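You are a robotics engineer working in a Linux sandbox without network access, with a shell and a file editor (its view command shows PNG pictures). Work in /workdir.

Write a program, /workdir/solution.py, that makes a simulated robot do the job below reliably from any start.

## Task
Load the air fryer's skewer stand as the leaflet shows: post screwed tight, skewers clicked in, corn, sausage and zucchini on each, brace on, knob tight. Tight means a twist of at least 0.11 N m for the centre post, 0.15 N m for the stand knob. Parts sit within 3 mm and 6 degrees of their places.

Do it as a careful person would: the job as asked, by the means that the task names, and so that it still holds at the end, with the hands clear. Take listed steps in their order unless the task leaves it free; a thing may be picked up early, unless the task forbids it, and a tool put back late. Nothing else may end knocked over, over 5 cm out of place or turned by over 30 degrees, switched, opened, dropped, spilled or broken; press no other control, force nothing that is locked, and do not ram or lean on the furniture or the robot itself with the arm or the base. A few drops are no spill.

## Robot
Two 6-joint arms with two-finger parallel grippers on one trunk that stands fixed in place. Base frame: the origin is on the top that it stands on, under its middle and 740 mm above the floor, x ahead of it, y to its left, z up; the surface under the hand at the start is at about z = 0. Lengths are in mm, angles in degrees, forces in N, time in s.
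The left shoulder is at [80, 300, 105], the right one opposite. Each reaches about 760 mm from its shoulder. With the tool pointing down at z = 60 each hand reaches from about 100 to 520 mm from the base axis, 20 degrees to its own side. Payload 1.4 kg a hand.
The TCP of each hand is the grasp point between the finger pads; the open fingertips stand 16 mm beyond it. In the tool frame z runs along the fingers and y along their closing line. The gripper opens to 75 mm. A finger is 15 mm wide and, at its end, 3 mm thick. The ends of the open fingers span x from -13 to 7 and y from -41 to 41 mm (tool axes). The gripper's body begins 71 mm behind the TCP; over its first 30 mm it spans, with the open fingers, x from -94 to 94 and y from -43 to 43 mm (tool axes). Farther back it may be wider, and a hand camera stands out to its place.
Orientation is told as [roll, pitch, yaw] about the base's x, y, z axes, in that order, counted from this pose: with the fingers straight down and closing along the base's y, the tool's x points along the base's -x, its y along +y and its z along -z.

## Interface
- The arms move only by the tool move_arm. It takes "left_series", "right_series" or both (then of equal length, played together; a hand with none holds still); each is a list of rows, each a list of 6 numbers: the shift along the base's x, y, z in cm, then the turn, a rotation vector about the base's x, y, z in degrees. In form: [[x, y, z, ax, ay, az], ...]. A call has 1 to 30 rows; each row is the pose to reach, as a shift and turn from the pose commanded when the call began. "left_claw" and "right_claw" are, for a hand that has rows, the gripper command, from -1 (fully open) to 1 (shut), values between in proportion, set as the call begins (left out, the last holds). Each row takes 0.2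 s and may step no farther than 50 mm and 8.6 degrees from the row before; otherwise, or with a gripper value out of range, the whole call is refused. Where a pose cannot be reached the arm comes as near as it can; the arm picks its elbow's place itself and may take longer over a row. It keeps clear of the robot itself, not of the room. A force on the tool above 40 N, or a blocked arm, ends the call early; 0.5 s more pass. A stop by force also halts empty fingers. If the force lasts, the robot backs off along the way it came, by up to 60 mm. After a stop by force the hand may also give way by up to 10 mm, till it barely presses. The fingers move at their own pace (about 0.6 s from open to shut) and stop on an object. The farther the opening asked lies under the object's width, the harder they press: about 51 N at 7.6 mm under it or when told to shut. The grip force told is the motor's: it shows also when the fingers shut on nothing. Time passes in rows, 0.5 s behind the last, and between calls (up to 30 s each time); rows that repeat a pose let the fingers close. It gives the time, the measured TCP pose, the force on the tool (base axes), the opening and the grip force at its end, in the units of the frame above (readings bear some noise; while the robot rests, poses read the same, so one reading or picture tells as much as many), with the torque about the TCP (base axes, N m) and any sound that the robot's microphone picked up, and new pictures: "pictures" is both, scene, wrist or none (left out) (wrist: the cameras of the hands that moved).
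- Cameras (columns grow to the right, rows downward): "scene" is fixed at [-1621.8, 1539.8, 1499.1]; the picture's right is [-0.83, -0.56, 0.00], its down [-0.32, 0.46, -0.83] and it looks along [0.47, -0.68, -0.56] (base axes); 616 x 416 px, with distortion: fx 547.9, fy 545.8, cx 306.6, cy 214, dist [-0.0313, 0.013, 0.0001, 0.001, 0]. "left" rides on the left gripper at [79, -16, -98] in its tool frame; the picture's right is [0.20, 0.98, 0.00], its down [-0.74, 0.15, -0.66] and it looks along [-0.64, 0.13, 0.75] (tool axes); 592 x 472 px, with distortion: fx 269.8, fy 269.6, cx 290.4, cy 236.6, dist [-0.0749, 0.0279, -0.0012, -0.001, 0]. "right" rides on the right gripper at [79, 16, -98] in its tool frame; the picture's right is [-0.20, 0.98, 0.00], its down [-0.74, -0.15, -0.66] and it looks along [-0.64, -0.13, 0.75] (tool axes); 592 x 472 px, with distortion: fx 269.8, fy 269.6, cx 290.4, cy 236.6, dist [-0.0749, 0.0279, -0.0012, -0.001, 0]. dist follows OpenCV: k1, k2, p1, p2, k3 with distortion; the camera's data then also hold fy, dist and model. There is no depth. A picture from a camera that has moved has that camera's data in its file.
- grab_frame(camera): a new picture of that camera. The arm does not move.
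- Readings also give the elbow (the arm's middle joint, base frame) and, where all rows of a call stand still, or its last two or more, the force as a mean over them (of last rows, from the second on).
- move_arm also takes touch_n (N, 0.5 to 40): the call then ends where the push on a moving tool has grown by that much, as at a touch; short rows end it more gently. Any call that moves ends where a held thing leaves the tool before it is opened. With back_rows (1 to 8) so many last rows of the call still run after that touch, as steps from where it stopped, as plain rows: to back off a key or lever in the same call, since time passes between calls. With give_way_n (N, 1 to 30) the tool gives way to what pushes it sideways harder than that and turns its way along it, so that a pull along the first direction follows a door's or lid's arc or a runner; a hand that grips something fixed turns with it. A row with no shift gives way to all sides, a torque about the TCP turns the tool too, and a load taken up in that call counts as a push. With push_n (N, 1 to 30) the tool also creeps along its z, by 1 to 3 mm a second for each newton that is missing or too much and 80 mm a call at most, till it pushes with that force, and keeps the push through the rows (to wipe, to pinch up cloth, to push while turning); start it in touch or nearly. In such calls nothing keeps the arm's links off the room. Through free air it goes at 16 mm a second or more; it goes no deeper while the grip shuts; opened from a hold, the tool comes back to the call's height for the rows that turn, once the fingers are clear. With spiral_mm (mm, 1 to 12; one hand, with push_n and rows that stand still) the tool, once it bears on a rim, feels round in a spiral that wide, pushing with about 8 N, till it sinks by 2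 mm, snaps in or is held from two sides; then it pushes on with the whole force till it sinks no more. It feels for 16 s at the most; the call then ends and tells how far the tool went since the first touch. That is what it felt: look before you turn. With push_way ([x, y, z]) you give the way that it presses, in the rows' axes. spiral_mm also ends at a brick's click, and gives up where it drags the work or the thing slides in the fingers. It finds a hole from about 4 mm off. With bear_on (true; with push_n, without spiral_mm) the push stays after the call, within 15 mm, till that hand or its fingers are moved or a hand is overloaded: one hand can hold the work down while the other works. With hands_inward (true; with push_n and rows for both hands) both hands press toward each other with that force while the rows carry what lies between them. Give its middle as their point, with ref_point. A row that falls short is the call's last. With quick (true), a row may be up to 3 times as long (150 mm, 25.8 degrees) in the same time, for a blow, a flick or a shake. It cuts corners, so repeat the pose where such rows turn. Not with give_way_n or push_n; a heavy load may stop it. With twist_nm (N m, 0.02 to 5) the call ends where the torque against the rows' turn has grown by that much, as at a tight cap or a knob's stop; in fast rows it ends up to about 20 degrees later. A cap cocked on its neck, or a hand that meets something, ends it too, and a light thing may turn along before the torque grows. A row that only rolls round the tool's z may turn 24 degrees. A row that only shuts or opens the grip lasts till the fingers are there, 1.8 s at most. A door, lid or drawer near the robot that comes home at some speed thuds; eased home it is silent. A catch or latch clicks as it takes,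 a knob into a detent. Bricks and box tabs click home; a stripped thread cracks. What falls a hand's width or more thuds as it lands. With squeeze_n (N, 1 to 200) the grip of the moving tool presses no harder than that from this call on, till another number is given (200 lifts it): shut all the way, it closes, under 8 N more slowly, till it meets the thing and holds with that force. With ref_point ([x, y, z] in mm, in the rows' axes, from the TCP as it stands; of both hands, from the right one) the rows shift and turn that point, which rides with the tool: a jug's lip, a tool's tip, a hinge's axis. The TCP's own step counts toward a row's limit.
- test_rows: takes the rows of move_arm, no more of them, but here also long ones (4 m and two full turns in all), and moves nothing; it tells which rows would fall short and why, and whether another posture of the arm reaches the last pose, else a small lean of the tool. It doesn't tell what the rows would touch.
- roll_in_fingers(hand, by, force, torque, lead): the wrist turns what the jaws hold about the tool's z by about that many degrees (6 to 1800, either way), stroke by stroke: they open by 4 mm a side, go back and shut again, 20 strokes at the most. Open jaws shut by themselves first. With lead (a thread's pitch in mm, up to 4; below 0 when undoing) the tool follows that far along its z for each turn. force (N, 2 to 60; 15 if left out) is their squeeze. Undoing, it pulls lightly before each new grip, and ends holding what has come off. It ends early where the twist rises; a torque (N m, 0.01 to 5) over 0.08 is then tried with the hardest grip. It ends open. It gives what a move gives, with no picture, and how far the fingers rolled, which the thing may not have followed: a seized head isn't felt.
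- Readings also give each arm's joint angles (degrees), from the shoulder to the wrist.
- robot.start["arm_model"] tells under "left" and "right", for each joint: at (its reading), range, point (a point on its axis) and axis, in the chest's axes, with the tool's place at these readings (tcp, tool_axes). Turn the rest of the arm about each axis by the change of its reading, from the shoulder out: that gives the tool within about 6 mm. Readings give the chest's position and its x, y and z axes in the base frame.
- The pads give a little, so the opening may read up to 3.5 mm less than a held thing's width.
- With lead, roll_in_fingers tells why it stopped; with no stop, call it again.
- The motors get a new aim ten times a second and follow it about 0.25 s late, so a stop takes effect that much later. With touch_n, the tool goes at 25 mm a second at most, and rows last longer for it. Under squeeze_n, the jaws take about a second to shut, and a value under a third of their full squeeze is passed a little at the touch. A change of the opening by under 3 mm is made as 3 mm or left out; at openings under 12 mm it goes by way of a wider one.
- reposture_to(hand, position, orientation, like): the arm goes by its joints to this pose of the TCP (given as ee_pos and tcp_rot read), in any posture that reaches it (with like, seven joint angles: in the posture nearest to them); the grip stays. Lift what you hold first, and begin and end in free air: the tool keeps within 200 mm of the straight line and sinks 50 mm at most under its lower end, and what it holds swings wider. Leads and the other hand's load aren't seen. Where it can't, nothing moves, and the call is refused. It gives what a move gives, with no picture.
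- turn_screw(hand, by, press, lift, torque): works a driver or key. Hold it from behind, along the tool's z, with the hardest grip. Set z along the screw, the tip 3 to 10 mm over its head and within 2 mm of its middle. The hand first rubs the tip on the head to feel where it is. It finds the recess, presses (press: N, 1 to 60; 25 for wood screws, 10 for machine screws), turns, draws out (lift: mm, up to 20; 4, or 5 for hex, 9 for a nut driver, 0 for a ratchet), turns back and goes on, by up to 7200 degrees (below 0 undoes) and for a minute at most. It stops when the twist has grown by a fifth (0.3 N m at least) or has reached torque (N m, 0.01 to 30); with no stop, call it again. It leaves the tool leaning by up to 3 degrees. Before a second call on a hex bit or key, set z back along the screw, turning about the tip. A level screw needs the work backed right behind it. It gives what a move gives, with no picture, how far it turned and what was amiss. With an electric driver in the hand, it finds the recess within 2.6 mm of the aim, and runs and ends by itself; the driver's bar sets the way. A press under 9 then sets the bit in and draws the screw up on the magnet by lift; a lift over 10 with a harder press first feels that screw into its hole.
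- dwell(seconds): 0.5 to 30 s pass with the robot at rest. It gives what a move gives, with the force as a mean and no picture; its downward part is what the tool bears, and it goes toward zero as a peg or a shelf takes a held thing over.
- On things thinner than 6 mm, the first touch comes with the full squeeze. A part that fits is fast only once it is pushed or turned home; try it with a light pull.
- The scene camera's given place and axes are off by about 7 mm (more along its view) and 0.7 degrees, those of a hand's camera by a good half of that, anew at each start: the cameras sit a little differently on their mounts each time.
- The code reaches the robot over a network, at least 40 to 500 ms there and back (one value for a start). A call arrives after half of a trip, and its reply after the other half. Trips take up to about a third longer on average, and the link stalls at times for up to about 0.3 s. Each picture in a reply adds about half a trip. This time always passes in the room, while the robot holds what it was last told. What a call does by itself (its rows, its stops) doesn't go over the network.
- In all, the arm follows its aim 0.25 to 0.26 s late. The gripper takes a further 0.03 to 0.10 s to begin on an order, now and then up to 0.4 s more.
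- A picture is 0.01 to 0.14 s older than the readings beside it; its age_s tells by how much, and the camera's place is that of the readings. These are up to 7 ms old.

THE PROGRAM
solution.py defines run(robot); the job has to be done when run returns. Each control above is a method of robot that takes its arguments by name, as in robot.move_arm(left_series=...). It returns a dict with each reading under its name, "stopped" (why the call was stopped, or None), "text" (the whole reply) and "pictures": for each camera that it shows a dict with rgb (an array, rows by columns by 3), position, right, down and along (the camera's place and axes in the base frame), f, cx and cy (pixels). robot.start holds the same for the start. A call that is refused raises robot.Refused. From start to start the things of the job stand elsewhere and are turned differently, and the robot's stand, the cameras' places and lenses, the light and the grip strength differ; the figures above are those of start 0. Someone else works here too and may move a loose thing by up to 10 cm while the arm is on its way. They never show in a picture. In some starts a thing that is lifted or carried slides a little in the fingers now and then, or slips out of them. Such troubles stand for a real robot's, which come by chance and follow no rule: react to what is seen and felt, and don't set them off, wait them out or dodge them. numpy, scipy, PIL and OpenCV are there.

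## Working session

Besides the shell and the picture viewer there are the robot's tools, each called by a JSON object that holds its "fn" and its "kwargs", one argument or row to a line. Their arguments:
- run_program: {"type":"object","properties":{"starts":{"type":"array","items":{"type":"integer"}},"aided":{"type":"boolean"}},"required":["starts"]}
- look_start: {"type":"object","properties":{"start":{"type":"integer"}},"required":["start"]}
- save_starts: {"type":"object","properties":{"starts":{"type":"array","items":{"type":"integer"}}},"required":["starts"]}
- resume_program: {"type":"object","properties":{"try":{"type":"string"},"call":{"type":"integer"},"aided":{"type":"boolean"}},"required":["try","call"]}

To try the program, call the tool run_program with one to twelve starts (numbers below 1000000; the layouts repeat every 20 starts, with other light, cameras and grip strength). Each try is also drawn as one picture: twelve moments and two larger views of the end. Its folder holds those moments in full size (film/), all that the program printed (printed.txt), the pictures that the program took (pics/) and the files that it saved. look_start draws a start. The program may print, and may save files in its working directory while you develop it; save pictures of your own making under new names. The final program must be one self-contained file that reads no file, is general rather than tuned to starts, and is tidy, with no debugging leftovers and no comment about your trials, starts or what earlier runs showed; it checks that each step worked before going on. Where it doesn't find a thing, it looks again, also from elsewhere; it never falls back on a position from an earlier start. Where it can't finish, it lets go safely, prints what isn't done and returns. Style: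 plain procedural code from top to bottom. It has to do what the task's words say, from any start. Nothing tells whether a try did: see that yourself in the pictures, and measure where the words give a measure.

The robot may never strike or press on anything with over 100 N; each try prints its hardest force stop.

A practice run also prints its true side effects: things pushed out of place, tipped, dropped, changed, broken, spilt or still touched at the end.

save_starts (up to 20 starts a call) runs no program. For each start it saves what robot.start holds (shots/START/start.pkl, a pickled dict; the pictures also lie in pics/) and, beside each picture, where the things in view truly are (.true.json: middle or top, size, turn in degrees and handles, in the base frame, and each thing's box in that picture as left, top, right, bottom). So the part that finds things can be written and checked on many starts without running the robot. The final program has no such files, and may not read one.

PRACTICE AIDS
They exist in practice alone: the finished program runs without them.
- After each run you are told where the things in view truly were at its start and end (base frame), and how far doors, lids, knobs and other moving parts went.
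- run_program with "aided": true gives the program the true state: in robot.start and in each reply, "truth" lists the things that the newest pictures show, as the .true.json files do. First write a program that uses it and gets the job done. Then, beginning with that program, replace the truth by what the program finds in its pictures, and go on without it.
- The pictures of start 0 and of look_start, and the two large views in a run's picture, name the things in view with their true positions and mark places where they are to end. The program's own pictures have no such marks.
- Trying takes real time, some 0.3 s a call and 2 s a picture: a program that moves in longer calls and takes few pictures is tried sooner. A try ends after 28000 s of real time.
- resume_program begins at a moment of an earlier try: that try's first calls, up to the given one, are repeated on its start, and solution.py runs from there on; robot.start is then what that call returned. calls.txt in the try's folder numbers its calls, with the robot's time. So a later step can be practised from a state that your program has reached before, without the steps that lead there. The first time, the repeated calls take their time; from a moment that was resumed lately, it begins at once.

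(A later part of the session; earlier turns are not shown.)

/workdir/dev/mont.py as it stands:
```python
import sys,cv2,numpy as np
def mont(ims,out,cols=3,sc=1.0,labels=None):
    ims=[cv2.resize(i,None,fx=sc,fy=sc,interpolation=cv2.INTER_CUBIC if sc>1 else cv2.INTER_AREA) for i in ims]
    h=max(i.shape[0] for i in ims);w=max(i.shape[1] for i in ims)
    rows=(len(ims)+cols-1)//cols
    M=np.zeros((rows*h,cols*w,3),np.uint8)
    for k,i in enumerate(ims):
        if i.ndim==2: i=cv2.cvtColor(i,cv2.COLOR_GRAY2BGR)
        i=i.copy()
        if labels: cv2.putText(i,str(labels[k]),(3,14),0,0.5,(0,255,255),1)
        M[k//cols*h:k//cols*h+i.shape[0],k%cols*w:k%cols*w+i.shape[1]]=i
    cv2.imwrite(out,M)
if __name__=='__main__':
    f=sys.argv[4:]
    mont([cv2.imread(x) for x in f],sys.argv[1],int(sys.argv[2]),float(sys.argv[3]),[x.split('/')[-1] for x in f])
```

```bash
cd /workdir; ls -la . src dev runs; wc -l src/*; cat src/10_base.py
```

```text
.:
total 40
drwxr-xr-x  8 agent agent 4096 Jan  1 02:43 .
drwxr-xr-x 22 root  root  4096 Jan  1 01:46 ..
drwxr-xr-x  2 agent agent 4096 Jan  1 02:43 dev
drwxr-xr-x  2 agent agent 4096 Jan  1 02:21 pics
drwxr-xr-x  8 agent agent 4096 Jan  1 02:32 runs
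drwxr-xr-x 22 agent agent 4096 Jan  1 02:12 shots
-rw-r--r--  1 agent agent 5434 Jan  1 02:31 solution.py
drwxr-xr-x  2 agent agent 4096 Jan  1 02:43 src
drwxr-xr-x  3 agent agent 4096 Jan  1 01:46 start0

dev:
total 152
drwxr-xr-x 2 agent agent  4096 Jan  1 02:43 .
drwxr-xr-x 8 agent agent  4096 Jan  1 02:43 ..
-rw-r--r-- 1 agent agent  2186 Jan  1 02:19 base1.py
-rw-r--r-- 1 agent agent 35756 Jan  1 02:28 cal.pkl
-rw-r--r-- 1 agent agent 35932 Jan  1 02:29 cal2.pkl
-rw-r--r-- 1 agent agent  1110 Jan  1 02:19 ex1.py
-rw-r--r-- 1 agent agent  1796 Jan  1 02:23 ex2.py
-rw-r--r-- 1 agent agent  1645 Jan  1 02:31 ex3.py
-rw-r--r-- 1 agent agent  2815 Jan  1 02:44 fing.py
-rw-r--r-- 1 agent agent  1603 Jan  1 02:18 kin.py
-rw-r--r-- 1 agent agent   766 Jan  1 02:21 mont.py
-rw-r--r-- 1 agent agent   725 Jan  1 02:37 plot.py
-rw-r--r-- 1 agent agent  1186 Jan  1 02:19 t1.py
-rw-r--r-- 1 agent agent   955 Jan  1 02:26 t2.py
-rw-r--r-- 1 agent agent   903 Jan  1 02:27 t3.py
-rw-r--r-- 1 agent agent  4020 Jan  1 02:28 t4.py
-rw-r--r-- 1 agent agent  2608 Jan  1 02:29 t5.py
-rw-r--r-- 1 agent agent  1456 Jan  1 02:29 t6.py
-rw-r--r-- 1 agent agent   995 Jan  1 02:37 t7.py
-rw-r--r-- 1 agent agent  1148 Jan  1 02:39 t8.py
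-rw-r--r-- 1 agent agent  1684 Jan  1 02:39 t9.py
-rw-r--r-- 1 agent agent  1428 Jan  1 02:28 vis0.py

runs:
total 32
drwxr-xr-x 8 agent agent 4096 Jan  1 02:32 .
drwxr-xr-x 8 agent agent 4096 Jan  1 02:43 ..
drwxr-xr-x 4 agent agent 4096 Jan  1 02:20 002_start8
drwxr-xr-x 4 agent agent 4096 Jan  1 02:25 003_start0
drwxr-xr-x 4 agent agent 4096 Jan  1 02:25 003_start8
drwxr-xr-x 4 agent agent 4096 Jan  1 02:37 004_start11
drwxr-xr-x 4 agent agent 4096 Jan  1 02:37 004_start3
drwxr-xr-x 4 agent agent 4096 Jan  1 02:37 004_start5

src:
total 28
drwxr-xr-x 2 agent agent 4096 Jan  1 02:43 .
drwxr-xr-x 8 agent agent 4096 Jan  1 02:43 ..
-rw-r--r-- 1 agent agent 6437 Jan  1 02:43 10_base.py
-rw-r--r-- 1 agent agent 2291 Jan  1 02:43 20_move.py
-rw-r--r-- 1 agent agent 6505 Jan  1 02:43 30_see.py
  182 src/10_base.py
   58 src/20_move.py
  143 src/30_see.py
  383 total
"""Loads the air fryer's skewer stand: post, skewers, corn, sausage, zucchini, brace, knob.

Lengths are in mm, angles in degrees, forces in N. A pose is a 4 x 4 matrix. A thing's own frame
has its origin in the middle of its underside and z along its axis.
"""
from types import SimpleNamespace as Record

import cv2
import numpy as np
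from scipy.optimize import least_squares
from scipy.spatial import ConvexHull
from scipy.spatial.transform import Rotation

UP = np.array([0.0, 0.0, 1.0])
TOOL_DOWN = np.diag([-1.0, 1.0, -1.0])
JOINTS = [0, 1, 3, 4, 5, 6]
JOINT_FRICTION = np.array([0.27, 0.62, 0.52, 0.40, 0.38, 0.42])
JOINT_STIFFNESS = np.array([80.0, 80.0, 80.0, 10.0, 10.0, 10.0])
WIGGLE = JOINT_FRICTION * [1, 1, -1, 1, 1, 1]
FULL_OPENING = 75.0

job = Record()


# ---------------------------------------------------------------- poses

def turn(vector):
    return cv2.Rodrigues(np.radians(np.array(vector, float)))[0]


def turn_of(axes):
    return Rotation.from_matrix(axes).as_rotvec(degrees=True)


def frame(place=(0, 0, 0), axes=np.eye(3)):
    pose = np.eye(4)
    pose[:3, :3], pose[:3, 3] = axes, place
    return pose


def inverse(pose):
    return frame(-pose[:3, 3] @ pose[:3, :3], pose[:3, :3].T)


def carry(pose, points):
    return np.asarray(points, float) @ pose[:3, :3].T + pose[:3, 3]


def shifted(pose, shift):
    return frame(pose[:3, 3] + shift, pose[:3, :3])


def stepped(pose, step):
    """The pose shifted and turned by six numbers given in its own axes."""
    return pose @ frame(step[:3], turn(step[3:]))


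def step_between(start, end):
    change = inverse(start) @ end
    return np.r_[change[:3, 3], turn_of(change[:3, :3])]


def unit(vector):
    return vector / np.maximum(np.linalg.norm(vector, axis=-1, keepdims=True), 1e-9)


def cross(a, b):
    return np.array([a[1] * b[2] - a[2] * b[1], a[2] * b[0] - a[0] * b[2], a[0] * b[1] - a[1] * b[0]])


def angle_about(axis, start, end):
    return np.degrees(np.arctan2(axis @ cross(start, end), start @ end - (axis @ start) * (axis @ end)))


def lean(pose):
    return np.degrees(np.arccos(np.clip(pose[2, 2], -1, 1)))


def ring(count):
    angles = np.arange(count) * 2 * np.pi / count
    return np.c_[np.cos(angles), np.sin(angles), np.zeros(count)]


def tool_axes(heading, tilt):
    """Fingers pointing down, tilted forward by tilt towards the heading."""
    return turn([0, 0, heading]) @ turn([0, -tilt, 0]) @ TOOL_DOWN


# ---------------------------------------------------------------- arm kinematics

def make_arm(side):
    start = job.robot.start
    model = start["arm_model"][side]
    chest = np.array(start["chest position"])
    arm = Record(side=side, sign=1 if side == "left" else -1, held=None, grip=None, offset=np.zeros(6))
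    arm.at = np.array(model["at"])[JOINTS]
    arm.limits = np.array(model["range"])[JOINTS]
    arm.axes = unit(np.array(model["axis"])[JOINTS])
    arm.points = np.array(model["point"])[JOINTS] + chest
    arm.home = frame(model["tcp"] + chest, Rotation.from_matrix(np.transpose(model["tool_axes"])).as_matrix())
    arm.wrist = arm.points[5] + arm.axes[5] * (arm.axes[5] @ (arm.points[4] - arm.points[5]))
    arm.command = read_pose(arm)
    picture = start["pictures"][side]
    camera_axes = Rotation.from_matrix(np.transpose([picture[k] for k in ("right", "down", "along")]))
    arm.mount = inverse(read_pose(arm)) @ frame(picture["position"], camera_axes.as_matrix())
    return arm


def links(arm, angles):
    """How each link has moved from the model's posture."""
    moved, chain = np.eye(4), []
    for axis, point, change in zip(arm.axes, arm.points, angles - arm.at):
        rotation = turn(axis * change)
        moved = moved @ frame(point - rotation @ point, rotation)
        chain.append(moved)
    return chain


def forward(arm, angles):
    return links(arm, angles)[-1] @ arm.home


def joint_angles(arm, pose):
    """The elbow-up joint angles for a tool pose, or None beyond the arm's length."""
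    axes, points = arm.axes, arm.points
    moved = pose @ inverse(arm.home)
    wrist = carry(moved, arm.wrist)
    swing = angle_about(axes[0], arm.wrist - points[0], wrist - points[0])
    back = turn(-swing * axes[0])
    wrist, rotation = back @ (wrist - points[0]) + points[0], back @ moved[:3, :3]
    pitch = angle_about(axes[1], cross(axes[1], axes[5]), cross(axes[1], rotation @ axes[5]))
    rotation = turn(-pitch * axes[1]) @ rotation
    bend = angle_about(axes[4], axes[5], rotation @ axes[5])
    roll = angle_about(axes[5], axes[4], turn(-bend * axes[4]) @ rotation @ axes[4])
    reach = wrist + turn(pitch * axes[1]) @ (points[3] - arm.wrist) - points[1]
    upper, fore = points[2] - points[1], points[3] - points[2]
    cosine = (reach @ reach - upper @ upper - fore @ fore) / (2 * np.sqrt((upper @ upper) * (fore @ fore)))
    if abs(cosine) > 0.99:
        return None
    elbow = np.degrees(np.arccos(cosine)) - angle_about(axes[1], upper, fore)
    shoulder = angle_about(axes[1], upper + turn(elbow * axes[1]) @ fore, reach)
    return arm.at + [swing, shoulder, elbow, (pitch - shoulder - elbow + 180) % 360 - 180, bend, roll]


def joint_room(arm, angles):
    return min((angles - arm.limits[:, 0]).min(), (arm.limits[:, 1] - angles).min())


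def solve(arm, pose, room=3.0):
    """The joint readings that truly bring the tool to a pose, or None if out of reach."""
    angles = joint_angles(arm, pose)
    if angles is None or joint_room(arm, angles - arm.offset) < room:
        return None
    return angles - arm.offset


def read_pose(arm):
    rotation = Rotation.from_euler("xyz", job.reply[arm.side + "_tcp_rot"], degrees=True)
    return frame(job.reply[arm.side + "_ee_pos"], rotation.as_matrix() @ TOOL_DOWN)


def read_angles(arm):
    return joint_angles(arm, read_pose(arm))


def tool_pose(arm):
    """Where the tool truly is, going by the readings and the calibrated joint offsets."""
    return forward(arm, read_angles(arm) + arm.offset)


def opening(arm):
    return job.reply[arm.side + "_gripper_width"]


def deflection(arm, angles, force, point):
    """How far the soft joints must be commanded ahead for the tool to exert a force at a point."""
    chain = links(arm, angles + arm.offset)
    torques = [(link[:3, :3] @ axis) @ cross(point - carry(link, origin), force) / 1000
               for link, axis, origin in zip(chain, arm.axes, arm.points)]
    return np.degrees(torques / JOINT_STIFFNESS)
```

```bash
cd /workdir; cat src/20_move.py src/30_see.py
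```

```text
# ---------------------------------------------------------------- moving

def call(control, **arguments):
    job.reply = getattr(job.robot, control)(**arguments)
    return job.reply


def play(arm, postures, **options):
    """Commands a series of joint postures. False if the robot stopped on the way."""
    for first in range(0, len(postures), 30):
        poses = [forward(arm, angles) for angles in postures[first:first + 30]]
        rows = [np.r_[(pose[:3, 3] - arm.command[:3, 3]) / 10,
                      turn_of(pose[:3, :3] @ arm.command[:3, :3].T)].tolist() for pose in poses]
        stopped = call("move_arm", **{arm.side + "_series": rows}, **options)["stopped"]
        arm.command = read_pose(arm) if stopped else poses[-1]
        if stopped:
            return False
    return True


def commanded(arm):
    return joint_angles(arm, arm.command)


def sweep(arm, start, end, pace=40.0):
    """Postures from one to another, no more than pace apart at the tool."""
    count = 1
    while True:
        postures = [start + (end - start) * k / count for k in range(count + 1)]
        poses = [forward(arm, angles) for angles in postures]
        steps = np.array([step_between(a, b) for a, b in zip(poses, poses[1:])])
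        excess = max(np.linalg.norm(steps[:, :3], axis=1).max() / pace,
                     np.linalg.norm(steps[:, 3:], axis=1).max() / 7.5)
        if excess <= 1:
            return postures[1:]
        count = max(count + 1, int(count * excess))


def wiggled(postures, first=2.0, last=2.0):
    """Adds a small to-and-fro to each joint, which keeps its friction from sticking."""
    sizes = np.linspace(first, last, len(postures))
    return [angles + WIGGLE * size * (-1) ** k for k, (angles, size) in enumerate(zip(postures, sizes))]


def fading(angles, count=12):
    return wiggled([angles] * count, 2.5, 0.9) + [angles]


def trust_reading(arm, share=0.7):
    """After settling in free air, the reading tells where the command truly lies."""
    arm.command = stepped(arm.command, share * step_between(arm.command, read_pose(arm)))


def set_opening(arm, width, squeeze=200):
    options = {arm.side + "_series": [[0.0] * 6] * 3, arm.side + "_claw": 1 - 2 * width / FULL_OPENING}
    call("move_arm", squeeze_n=squeeze, **options)


# ---------------------------------------------------------------- the hand's shape

FINGER_FRONT = np.array([[6.0, 3.0, 15.5], [6.0, 8.5, -10.0], [6.0, 25.0, -50.0], [6.0, 25.0, -69.0]])
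FINGER_BACK = np.array([[-7.0, 0.0, 16.0], [-24.5, 0.0, -10.0], [-50.0, 0.0, -50.0], [-94.0, 0.0, -69.0]])


def box(xs, ys, zs):
    return np.array([[x, y, z] for x in xs for y in ys for z in zs], float)


def hand_solids(arm, width):
    """The hand as convex solids in the tool frame, each with its corners and its face planes."""
    solids = []
    for side in (-1, 1):
        for k in range(3):
            corners = [[x, side * (width / 2 + y), front[2]]
                       for front, back in zip(FINGER_FRONT[k:k + 2], FINGER_BACK[k:k + 2])
                       for x in (front[0], back[0]) for y in (0, front[1])]
            solids.append(np.array(corners))
    solids.append(box((-94, 7), (-50, 50), (-63, -102)))
    solids.append(box((-84, -10), (-34, 34), (-102, -215)))
    solids.append(carry(arm.mount, box((-24, 24), (-24, 24), (-28, 2))))
    return [Record(corners=corners, faces=ConvexHull(corners).equations) for corners in solids]


# ---------------------------------------------------------------- pictures

def take_view(arm):
    picture = job.robot.grab_frame(camera=arm.side)["pictures"][arm.side]
    return make_view(arm, picture, read_angles(arm), opening(arm))


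def make_view(arm, picture, angles, width):
    view = Record(arm=arm, lens=picture, angles=angles, width=width, maps={})
    view.colour = cv2.GaussianBlur(picture["rgb"].astype(np.float32), (0, 0), 0.8)
    place_view(view)
    return view


def place_view(view):
    view.tool = forward(view.arm, view.angles + view.arm.offset)
    view.pose = view.tool @ view.arm.mount
    view.hand = hand_solids(view.arm, view.width)[:7]


def project(view, points):
    lens = view.lens
    local = (points - view.pose[:3, 3]) @ view.pose[:3, :3]
    depth = np.maximum(local[..., 2], 1.0)
    x, y = local[..., 0] / depth, local[..., 1] / depth
    k1, k2, p1, p2 = lens["dist"][:4]
    square = np.minimum(x * x + y * y, 4.0)
    radial = 1 + k1 * square + k2 * square ** 2
    return np.stack([lens["f"] * (x * radial + 2 * p1 * x * y + p2 * (square + 2 * x * x)) + lens["cx"],
                     lens["fy"] * (y * radial + 2 * p2 * x * y + p1 * (square + 2 * y * y)) + lens["cy"]], -1)


def sample(image, pixels):
    pixels = np.asarray(pixels, np.float32)
    return cv2.remap(image, pixels[..., 0], pixels[..., 1], cv2.INTER_LINEAR, borderMode=cv2.BORDER_REPLICATE)


def in_picture(view, pixels, border=3):
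    height, width = view.colour.shape[:2]
    return ((pixels > border) & (pixels < [width - 1 - border, height - 1 - border])).all(-1)


def hand_mask(view):
    if "hand" not in view.maps:
        mask = np.zeros(view.colour.shape[:2], np.uint8)
        for solid in view.hand:
            pixels = project(view, carry(view.tool, solid.corners))
            cv2.fillConvexPoly(mask, cv2.convexHull(np.round(pixels).astype(np.int32)), 1)
        view.maps["hand"] = cv2.dilate(mask, np.ones((9, 9), np.uint8)).astype(np.float32)
    return view.maps["hand"]


def behind_hand(view, points, margin=1.2):
    """Which points the fingers or the gripper's body hide from the camera."""
    eye = view.arm.mount[:3, 3]
    rays = carry(inverse(view.tool), points) - eye
    hidden = np.zeros(len(points), bool)
    for solid in view.hand:
        height = solid.faces[:, :3] @ eye + solid.faces[:, 3] - margin
        slope = rays @ solid.faces[:, :3].T
        meet = -height / np.where(np.abs(slope) < 1e-9, 1e-9, slope)
        enter = np.where(slope < 0, meet, 0).max(1)
        hidden |= enter < np.where(slope >= 0, meet, 1).min(1).clip(max=1)
    return hidden


def behind_thing(view, points, thing, margin):
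    """Which points one of the thing's cylinders hides from the camera."""
    back = inverse(thing.pose)
    eye = carry(back, view.pose[:3, 3])
    rays = carry(back, points) - eye
    rise = np.where(np.abs(rays[:, 2]) < 1e-6, 1e-6, rays[:, 2])
    hidden = np.zeros(len(points), bool)
    for x, y, radius, low, high in SHAPES[thing.kind].solids:
        ends = np.sort([(low - margin - eye[2]) / rise, (high + margin - eye[2]) / rise], axis=0).clip(0, 1)
        start = eye[:2] - (x, y)
        nearest = np.clip(-(rays[:, :2] @ start) / ((rays[:, :2] ** 2).sum(1) + 1e-9), *ends)
        distance = np.linalg.norm(start + rays[:, :2] * nearest[:, None], axis=1)
        hidden |= (ends[1] > ends[0]) & (distance < radius + margin)
    return hidden


def top_view(view, image, centre, half, height, scale=1.0):
    """The picture redrawn as seen from straight above a level plane; x runs along the columns."""
    steps = np.arange(-half, half + 1e-6, scale)
    x, y = np.meshgrid(centre[0] + steps, centre[1] + steps)
    points = np.stack([x, y, np.full_like(x, height)], -1)
    pixels = project(view, points)
    return sample(image, pixels), in_picture(view, pixels) & (sample(hand_mask(view), pixels) < 0.5), points


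# ---------------------------------------------------------------- fitting outlines to pictures

def edge_normals(view, points, tangents):
    pixels = project(view, points)
    along = unit(project(view, points + 0.05 * tangents) - pixels)
    return pixels, np.c_[-along[:, 1], along[:, 0]]


def find_edges(view, pixels, normals, reach, contrasts):
    """The clearest colour step on each normal within reach: its offset and its strength.

    A contrast is the colour direction in which the picture must change along the normal, or zero.
    """
    offsets = np.arange(-reach - 1.5, reach + 1.6, 0.5)
    colours = sample(view.colour, pixels[:, None] + offsets[None, :, None] * normals[:, None])
    change = (colours[:, 3:-1] - colours[:, 1:-3] + 0.5 * (colours[:, 4:] - colours[:, :-4])) / 2
    offsets = offsets[2:-2]
    strength = np.where(contrasts.any(1)[:, None], np.einsum("ntc,nc->nt", change, contrasts),
                        np.linalg.norm(change, axis=2))
    before, middle, after = strength[:, :-2], strength[:, 1:-1], strength[:, 2:]
    peaks = np.where((middle >= before) & (middle >= after), middle, 0)
    best = np.argmax(np.sqrt(peaks.clip(0)) * (1 - 0.5 * (offsets[1:-1] / (reach + 0.5)) ** 2), axis=1)
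    rows = np.arange(len(best))
    a, b, c = before[rows, best], middle[rows, best], after[rows, best]
    return offsets[1:-1][best] + 0.25 * np.clip((a - c) / np.minimum(a - 2 * b + c, -1e-6), -2, 2), peaks[rows, best]
```

```bash
cd /workdir; ls pics runs/002_start8/pics | head -100; cat shots/8/pics/000_scene.true.json | head -c 5000; cat dev/fing.py; cat dev/ex1.py; cat dev/base1.py
```

```text
pics:
a.png
all_scene.png
b.png

runs/002_start8/pics:
000_left.json
000_left.png
000_right.json
000_right.png
000_scene.json
000_scene.png
003_left.json
003_left.png
004_left.json
004_left.png
006_left.json
006_left.png
008_left.json
008_left.png
010_left.json
010_left.png
011_left.json
011_left.png
012_left.json
012_left.png
015_left.json
015_left.png
017_left.json
017_left.png
019_left.json
019_left.png
020_right.json
020_right.png
022_right.json
022_right.png
023_right.json
023_right.png
025_right.json
025_right.png
025_scene.json
025_scene.png
{"time_s": 0.0, "things": [{"name": "drip dish", "centre": [295.0, -15.0, 9.0], "size": [180.0, 180.0, 18.0], "yaw": -79.0, "tilt": 0, "foot_top_z": [0.0, 18.0], "box": [124, 224, 146, 237]}, {"name": "corn wheel", "centre": [258.0, -189.0, 19.0], "size": [44.0, 42.0, 18.0], "yaw": -84.0, "tilt": 0, "foot_top_z": [10.0, 28.0], "box": [144, 216, 150, 220]}, {"name": "corn wheel", "centre": [340.0, -410.0, 9.0], "size": [44.0, 42.0, 18.0], "yaw": 11.0, "tilt": 0, "foot_top_z": [0.0, 18.0]}, {"name": "corn wheel", "centre": [316.0, -260.0, 19.0], "size": [44.0, 42.0, 18.0], "yaw": 83.0, "tilt": 0, "foot_top_z": [10.0, 28.0], "box": [141, 211, 147, 216]}, {"name": "sausage piece", "centre": [327.0, -188.0, 19.0], "size": [34.0, 32.0, 18.0], "yaw": 53.0, "tilt": 0, "foot_top_z": [10.0, 28.0]}, {"name": "sausage piece", "centre": [388.0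, -248.0, 19.0], "size": [34.0, 32.0, 18.0], "yaw": 10.0, "tilt": 0, "foot_top_z": [10.0, 28.0]}, {"name": "zucchini round", "centre": [255.0, -261.0, 19.0], "size": [40.0, 38.0, 18.0], "yaw": -70.0, "tilt": 0, "foot_top_z": [10.0, 28.0], "box": [149, 211, 155, 215]}, {"name": "zucchini round", "centre": [327.0, -331.0, 19.0], "size": [40.0, 38.0, 18.0], "yaw": 113.0, "tilt": 0, "foot_top_z": [10.0, 28.0], "box": [144, 207, 150, 211]}, {"name": "zucchini round", "centre": [394.0, -189.0, 19.0], "size": [40.0, 38.0, 18.0], "yaw": 172.0, "tilt": 0, "foot_top_z": [10.0, 28.0], "box": [126, 216, 132, 221]}, {"name": "three-armed brace", "centre": [262.0, 296.0, 16.0], "size": [109.0, 98.0, 12.0], "yaw": -6.0, "tilt": 0, "foot_top_z": [10.0, 22.0], "box": [104, 255, 124, 266]}, {"name": "centre post", "centre": [370.0, 159.0, 66.0], "size": [22.0, 22.0, 106.0], "yaw": -90.0, "tilt": 0, "foot_top_z": [13.0, 119.0], "box": [99, 233, 106, 246]}, {"name": "skewer", "centre": [370.0, 291.0, 61.0], "size": [18.0, 18.0, 96.0], "yaw": -90.0, "tilt": 0, "foot_top_z": [13.0, 109.0]}, {"name": "skewer", "centre": [370.0, 247.0, 61.0], "size": [18.0, 18.0, 96.0], "yaw": -90.0, "tilt": 0, "foot_top_z": [13.0, 109.0]}, {"name": "skewer", "centre": [370.0, 203.0, 61.0], "size": [18.0, 18.0, 96.0], "yaw": -90.0, "tilt": 0, "foot_top_z": [13.0, 109.0]}, {"name": "stand knob", "centre": [285.0, 163.0, 19.0], "size": [30.0, 29.0, 18.0], "yaw": 90.0, "tilt": 0, "foot_top_z": [10.0, 28.0], "box": [115, 244, 121, 249]}, {"name": "vegetable board", "centre": [325.0, -260.0, 5.0], "size": [230.0, 220.0, 10.0], "yaw": -90.0, "tilt": 0, "foot_top_z": [0.0, 10.0], "box": [122, 207, 163, 223]}]}import sys,pickle,glob
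exec(''.join(open('/workdir/src/'+f).read() for f in ('10_base.py','20_move.py','30_see.py')))
from mont import mont
np.set_printoptions(linewidth=200,suppress=True,precision=2)
V=[]
for st in range(20):
    d=pickle.load(open(f'../shots/{st}/start.pkl','rb'));job.robot=Record(start=d);job.reply=d
    for s in ('left','right'):
        a=make_arm(s)
        if st==0:
            print(np.abs(forward(a,read_angles(a))-read_pose(a)).max(), read_angles(a)-a.at)
            rng=np.random.default_rng(0)
            for i in range(5):
                q=a.at+rng.uniform(-40,40,6);print(step_between(forward(a,q),forward(a,joint_angles(a,forward(a,q)))))
        v=make_view(a,d['pictures'][s],read_angles(a),75.);v.m0=a.mount.copy();v.x=np.zeros(6);V.append(v)
# polylines: outer front, inner back
G=np.array([2.3,13,6.8,-13,22.5,-51, 15,-6,15.5,-25.5,-52.5,0,0,0,0,7,7])
def model(G):
    P=[];T=[]
    for s in (-1,1):
        c=np.array([[G[15],G[4],G[5]],[G[16],G[2],G[3]],[7,G[0],G[1]],[7,G[11],G[6]],[G[7],G[12],G[8]],[G[9],G[13],-10],[G[10],G[14],-50]])
        c=c*[1,s,1]+[0,s*37.5,0]
        for a,b,n in zip(c,c[1:],(14,14,3,6,14,14)):
            t=np.linspace(0,1,n+2)[1:-1,None];P.append(a+(b-a)*t);T.append(np.tile(unit(b-a)*s,(n,1)))
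    return np.vstack(P),np.vstack(T)
def setv(v,x): v.pose=stepped(v.m0,x)
for it,w in enumerate((14,14,14,10,8,5,3,3,2,2,2,2,2)):
    P,T=model(G);Ms=[]
    for v in V:
        setv(v,v.x);u,n=edge_normals(v,P,T);o,s=find_edges(v,u,n,w,np.tile([.6,.6,.5],(len(P),1))*SG if (SG:=1) else 0)
        Ms.append((u+o[:,None]*n,n,s>3))
    def one(i,x,g):
        v=V[i];setv(v,x);e,n,ok=Ms[i];return ((project(v,model(g)[0])-e)*n).sum(1)[ok]
    n=len(V);k=len(G);H=np.zeros((k+6*n,k+6*n));b=np.zeros(k+6*n);R=[]
    pr=1/np.array([3,3,4,.4,.4,.4])**2
    for i in range(n):
        z=np.r_[G,V[i].x];r=one(i,z[k:],z[:k]);J=np.array([(one(i,(z+e)[k:],(z+e)[:k])-r)/1e-3 for e in np.eye(k+6)*1e-3]).T
        ww=1/(1+(r/(w/4))**2);ix=np.r_[0:k,k+6*i:k+6+6*i];H[np.ix_(ix,ix)]+=J.T@(J*ww[:,None])+np.diag(np.r_[np.zeros(k),pr]);b[ix]+=J.T@(ww*r)+np.r_[np.zeros(k),pr*V[i].x];R.append(r)
    H[:k,:k]+=np.eye(k)*(1e9 if it<5 else 1);d=-np.linalg.solve(H,b);G+=d[:k]
    for i in range(n):V[i].x+=d[k+6*i:k+6+6*i]
    it>10 and print(w,G,np.median(np.abs(np.concatenate(R))),np.mean([m[2].mean() for m in Ms]))
X=np.array([v.x for v in V]);print(X[::2].mean(0),X[1::2].mean(0),X.std(0));print(np.c_[X,[np.mean(np.abs(r)<.7) for r in R]][:18])
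ims=[]
for v in V[:12]:
    setv(v,v.x);im=(255*(v.lens['rgb'][:,:,::-1]/255.)**.6).astype('uint8');im=cv2.resize(im,None,fx=1.5,fy=1.5)
    for u in project(v,model(G)[0]): cv2.circle(im,tuple(np.round(u*1.5+.25).astype(int)),1,(0,0,255),-1)
    ims.append(im[240:540,140:730])
mont(ims,'../pics/a.png',3)
def run(robot):
    setup(robot)
    print(robot.start.keys())
    go('left',[330,295,200],rpy2R([0,-15,0]))
    go('right',[330,-295,200],rpy2R([0,-15,0]))
    go('left',[380,150,230],rpy2R([0,-35,-15]),pictures='wrist')
    go('left',[420,130,200],rpy2R([0,-35,-5]),pictures='wrist')
    go('left',[420,-10,200],rpy2R([0,-35,-15]),pictures='wrist')
    go('left',[300,100,220],rpy2R([0,-25,-35]))
    look('left',[295,-15,0],280,0,0)
    look('left',[320,225,0],320,0,0)
    look('left',[285,163,20],190,0,0)
    look('left',[262,296,20],190,0,0)
    go('left',[280,200,200],rpy2R([0,-15,0]))
    go('left',[330,175,150],rpy2R([0,0,0]),pictures='wrist')
    go('left',[330,175,130],rpy2R([0,-20,0]),pictures='wrist')
    go('left',[330,295,200],rpy2R([0,-15,0]),left_claw=1)
    go('left',[330,295,200],rpy2R([0,-15,0]),pictures='wrist')
    look('right',[325,-280,0],350,0,0)
    look('right',[295,-190,20],180,0,0)
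    go('right',[258,-189,100],rpy2R([0,0,0]),pictures='wrist')
    go('right',[258,-189,60],rpy2R([0,0,0]),pictures='both')
    pickle.dump(S.log,open('log.pkl','wb'))
    print(S.r['text'])
import pickle, cv2
K6=[0,1,3,4,5,6]
class S: pass
def setup(robot):
    S.robot=robot; S.r=robot.start; S.arm={s:Arm(robot.start,s) for s in ('left','right')}; S.log=[]; S.cam={}
    for s in ('left','right'):
        P=robot.start['pictures'][s]; pt,Rt=pose(s)
        S.cam[s]=(Rt.T@(P['position']-pt),Rt.T@np.array([P['right'],P['down'],P['along']]).T)
def pose(s): return np.array(S.r[s+'_ee_pos'],float),rpy2R(S.r[s+'_tcp_rot'])
def joints(s): return np.array(S.r[s+'_joint angles'])[K6]
def call(name,**k):
    r=getattr(S.robot,name)(**k)
    if 'left_ee_pos' in r: S.r=r
    S.log.append((name,k,r))
    return r
def rows_of(s,path):
    p0,R0=pose(s)
    return [list(np.r_[(p-p0)/10,Rot.from_matrix(R@R0.T).as_rotvec(degrees=True)]) for p,R in path]
def goq(s,q1,**k):
    while True:
        q0=joints(s); A=S.arm[s]
        n=1
        while True:
            path=[A.fk(q0+(q1-q0)*i/n) for i in range(n+1)]
            if all(np.linalg.norm(a[0]-b[0])<40 and Rot.from_matrix(a[1]@b[1].T).magnitude()<np.radians(7) for a,b in zip(path,path[1:])): break
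            n+=1
        r=call('move_arm',**{s+'_series':rows_of(s,path[1:25])},**(k if n<25 else {}))
        if n<25 or r['stopped']: return r
def go(s,p,R,**k):
    q,ok,m=S.arm[s].ik(np.array(p,float),R)
    if not ok or m.min()<0: print('unreachable',s,p,q.round(0)); return None
    r=goq(s,q,**k)
    print(s,'want',np.round(p,1),R2rpy(R).round(1),'got',r[s+'_ee_pos'],r[s+'_tcp_rot'],r['stopped'],r[s+'_wrist_force'])
    return r
def look(s,tgt,h,tilt,az,pref=None):
    al=np.array([np.sin(np.radians(tilt))*np.cos(np.radians(az)),np.sin(np.radians(tilt))*np.sin(np.radians(az)),-np.cos(np.radians(tilt))])
    pc,Rc=S.cam[s]; best=None
    for roll in range(0,360,10):
        x=np.cross([0,1,0],al);x/=np.linalg.norm(x);y=np.cross(al,x)
        R=rv(al*roll)@np.array([x,y,al]).T@Rc.T; p=np.array(tgt)-al*h-R@pc
        q,ok,m=S.arm[s].ik(p,R)
        if ok and m.min()>2:
            c=np.abs(q-(joints(s) if pref is None else pref)).sum()
            if best is None or c<best[0]: best=(c,p,R)
    if best is None: print('no view',s,tgt,h,tilt,az); return
    return go(s,best[1],best[2],pictures='wrist')
```

```bash
cd /workdir; python3 dev/mont.py pics/a.png 3 1 runs/002_start8/pics/00[3468]_left.png runs/002_start8/pics/01[0125]_left.png runs/002_start8/pics/017_left.png
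```

```text
(no output)
```

View /workdir/pics/a.png

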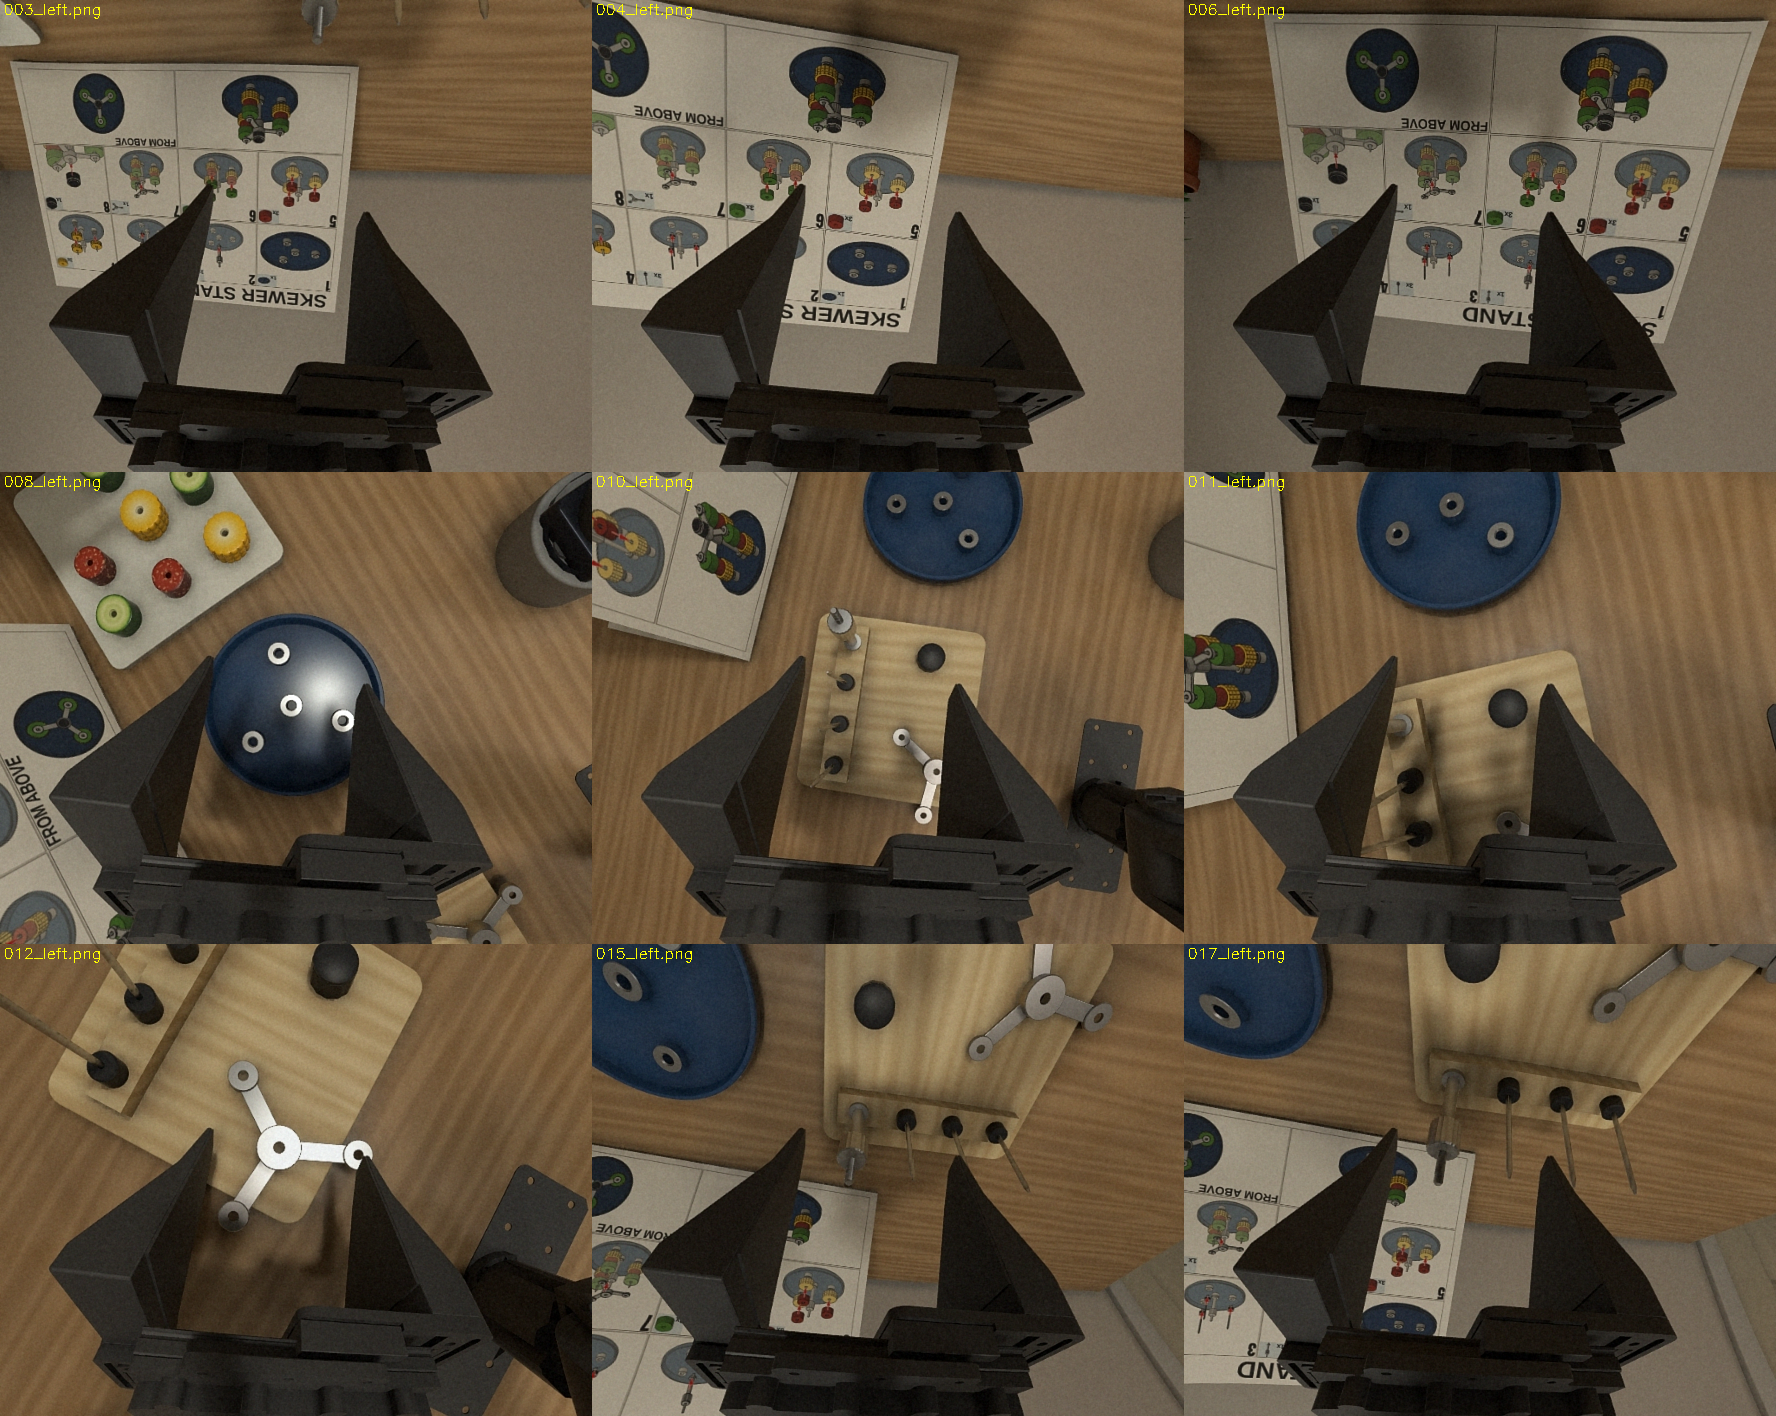

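```bash
cd /workdir; python3 - <<'E'
import json,glob
for s in range(20):
    T={}
    for f in glob.glob(f'shots/{s}/pics/*.true.json'):
        for t in json.load(open(f))['things']:
            T[(t['name'],tuple(t['centre']))]=t
    d=[t for k,t in T.items() if k[0]=='drip dish']
    l=[t for k,t in T.items() if 'leaf' in k[0]]
    f=[t for k,t in T.items() if k[0].split()[0] in('corn','sausage','zucchini')]
    print(s,d and d[0]['centre'],l and (l[0]['centre'],l[0]['size'],l[0]['yaw'],l[0]['tilt']),len(f),sorted([t['centre'][:2] for t in f])[-2:])
E
python3 - <<'E'
import cv2,numpy as np,sys
sys.path.insert(0,'/workdir/dev')
from mont import mont
p='/workdir/runs/002_start8/pics/'
def c(n,x0,y0,x1,y1,s):
    im=cv2.imread(p+n+'.png')[y0:y1,x0:x1];im=(255*(im/255.)**.7).astype('uint8');return cv2.resize(im,None,fx=s,fy=s,interpolation=cv2.INTER_CUBIC)
mont([c('017_left',220,100,470,260,3.5),c('015_left',340,0,590,160,3.5),c('012_left',0,0,250,160,3.5),c('012_left',170,110,420,270,3.5)],'/workdir/pics/a.png',2)
E
```

```text
0 [273.0, 49.0, 9.0] [] 8 [[374.0, -98.0], [390.0, -266.0]]
1 [269.0, 0.0, 9.0] [] 8 [[355.0, -140.0], [396.0, -286.0]]
2 [298.0, -79.0, 9.0] [] 9 [[427.0, -228.0], [443.0, -453.0]]
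3 [302.0, 19.0, 9.0] [] 8 [[394.0, -139.0], [395.0, -277.0]]
4 [323.0, 1.0, 9.0] ([569.0, 3.0, 133.0], [420.0, 193.0, 265.0], -86.0, 0) 7 [[409.0, -176.0], [436.0, -385.0]]
5 [307.0, 81.0, 9.0] [] 8 [[420.0, -60.0], [439.0, -308.0]]
6 [248.0, -114.0, 9.0] [] 8 [[364.0, -496.0], [395.0, -381.0]]
7 [324.0, -15.0, 9.0] ([582.0, 83.0, 133.0], [420.0, 193.0, 265.0], -99.0, 0) 6 [[408.0, -182.0], [434.0, -411.0]]
8 [295.0, -15.0, 9.0] [] 8 [[388.0, -248.0], [394.0, -189.0]]
9 [320.0, -10.0, 9.0] [] 7 [[396.0, -134.0], [399.0, -201.0]]
10 [262.0, 31.0, 9.0] [] 9 [[349.0, -107.0], [376.0, -185.0]]
11 [258.0, -12.0, 9.0] ([515.0, -15.0, 133.0], [420.0, 193.0, 265.0], -88.0, 0) 7 [[344.0, -149.0], [398.0, -292.0]]
12 [320.0, 54.0, 9.0] ([563.0, 111.0, 133.0], [420.0, 193.0, 265.0], -88.0, 0) 7 [[418.0, -90.0], [428.0, -346.0]]
13 [311.0, 4.0, 9.0] [] 8 [[406.0, -140.0], [422.0, -413.0]]
14 [315.0, 8.0, 9.0] [] 8 [[393.0, -149.0], [426.0, -336.0]]
15 [256.0, -84.0, 9.0] [] 9 [[364.0, -297.0], [391.0, -456.0]]
16 [275.0, -71.0, 9.0] ([525.0, -75.0, 133.0], [420.0, 193.0, 265.0], -87.0, 0) 7 [[366.0, -214.0], [369.0, -351.0]]
17 [295.0, 81.0, 9.0] [] 9 [[416.0, -320.0], [416.0, -224.0]]
18 [265.0, 69.0, 9.0] [] 8 [[357.0, -335.0], [360.0, -88.0]]
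19 [311.0, -16.0, 9.0] [] 8 [[424.0, -246.0], [445.0, -327.0]]
```

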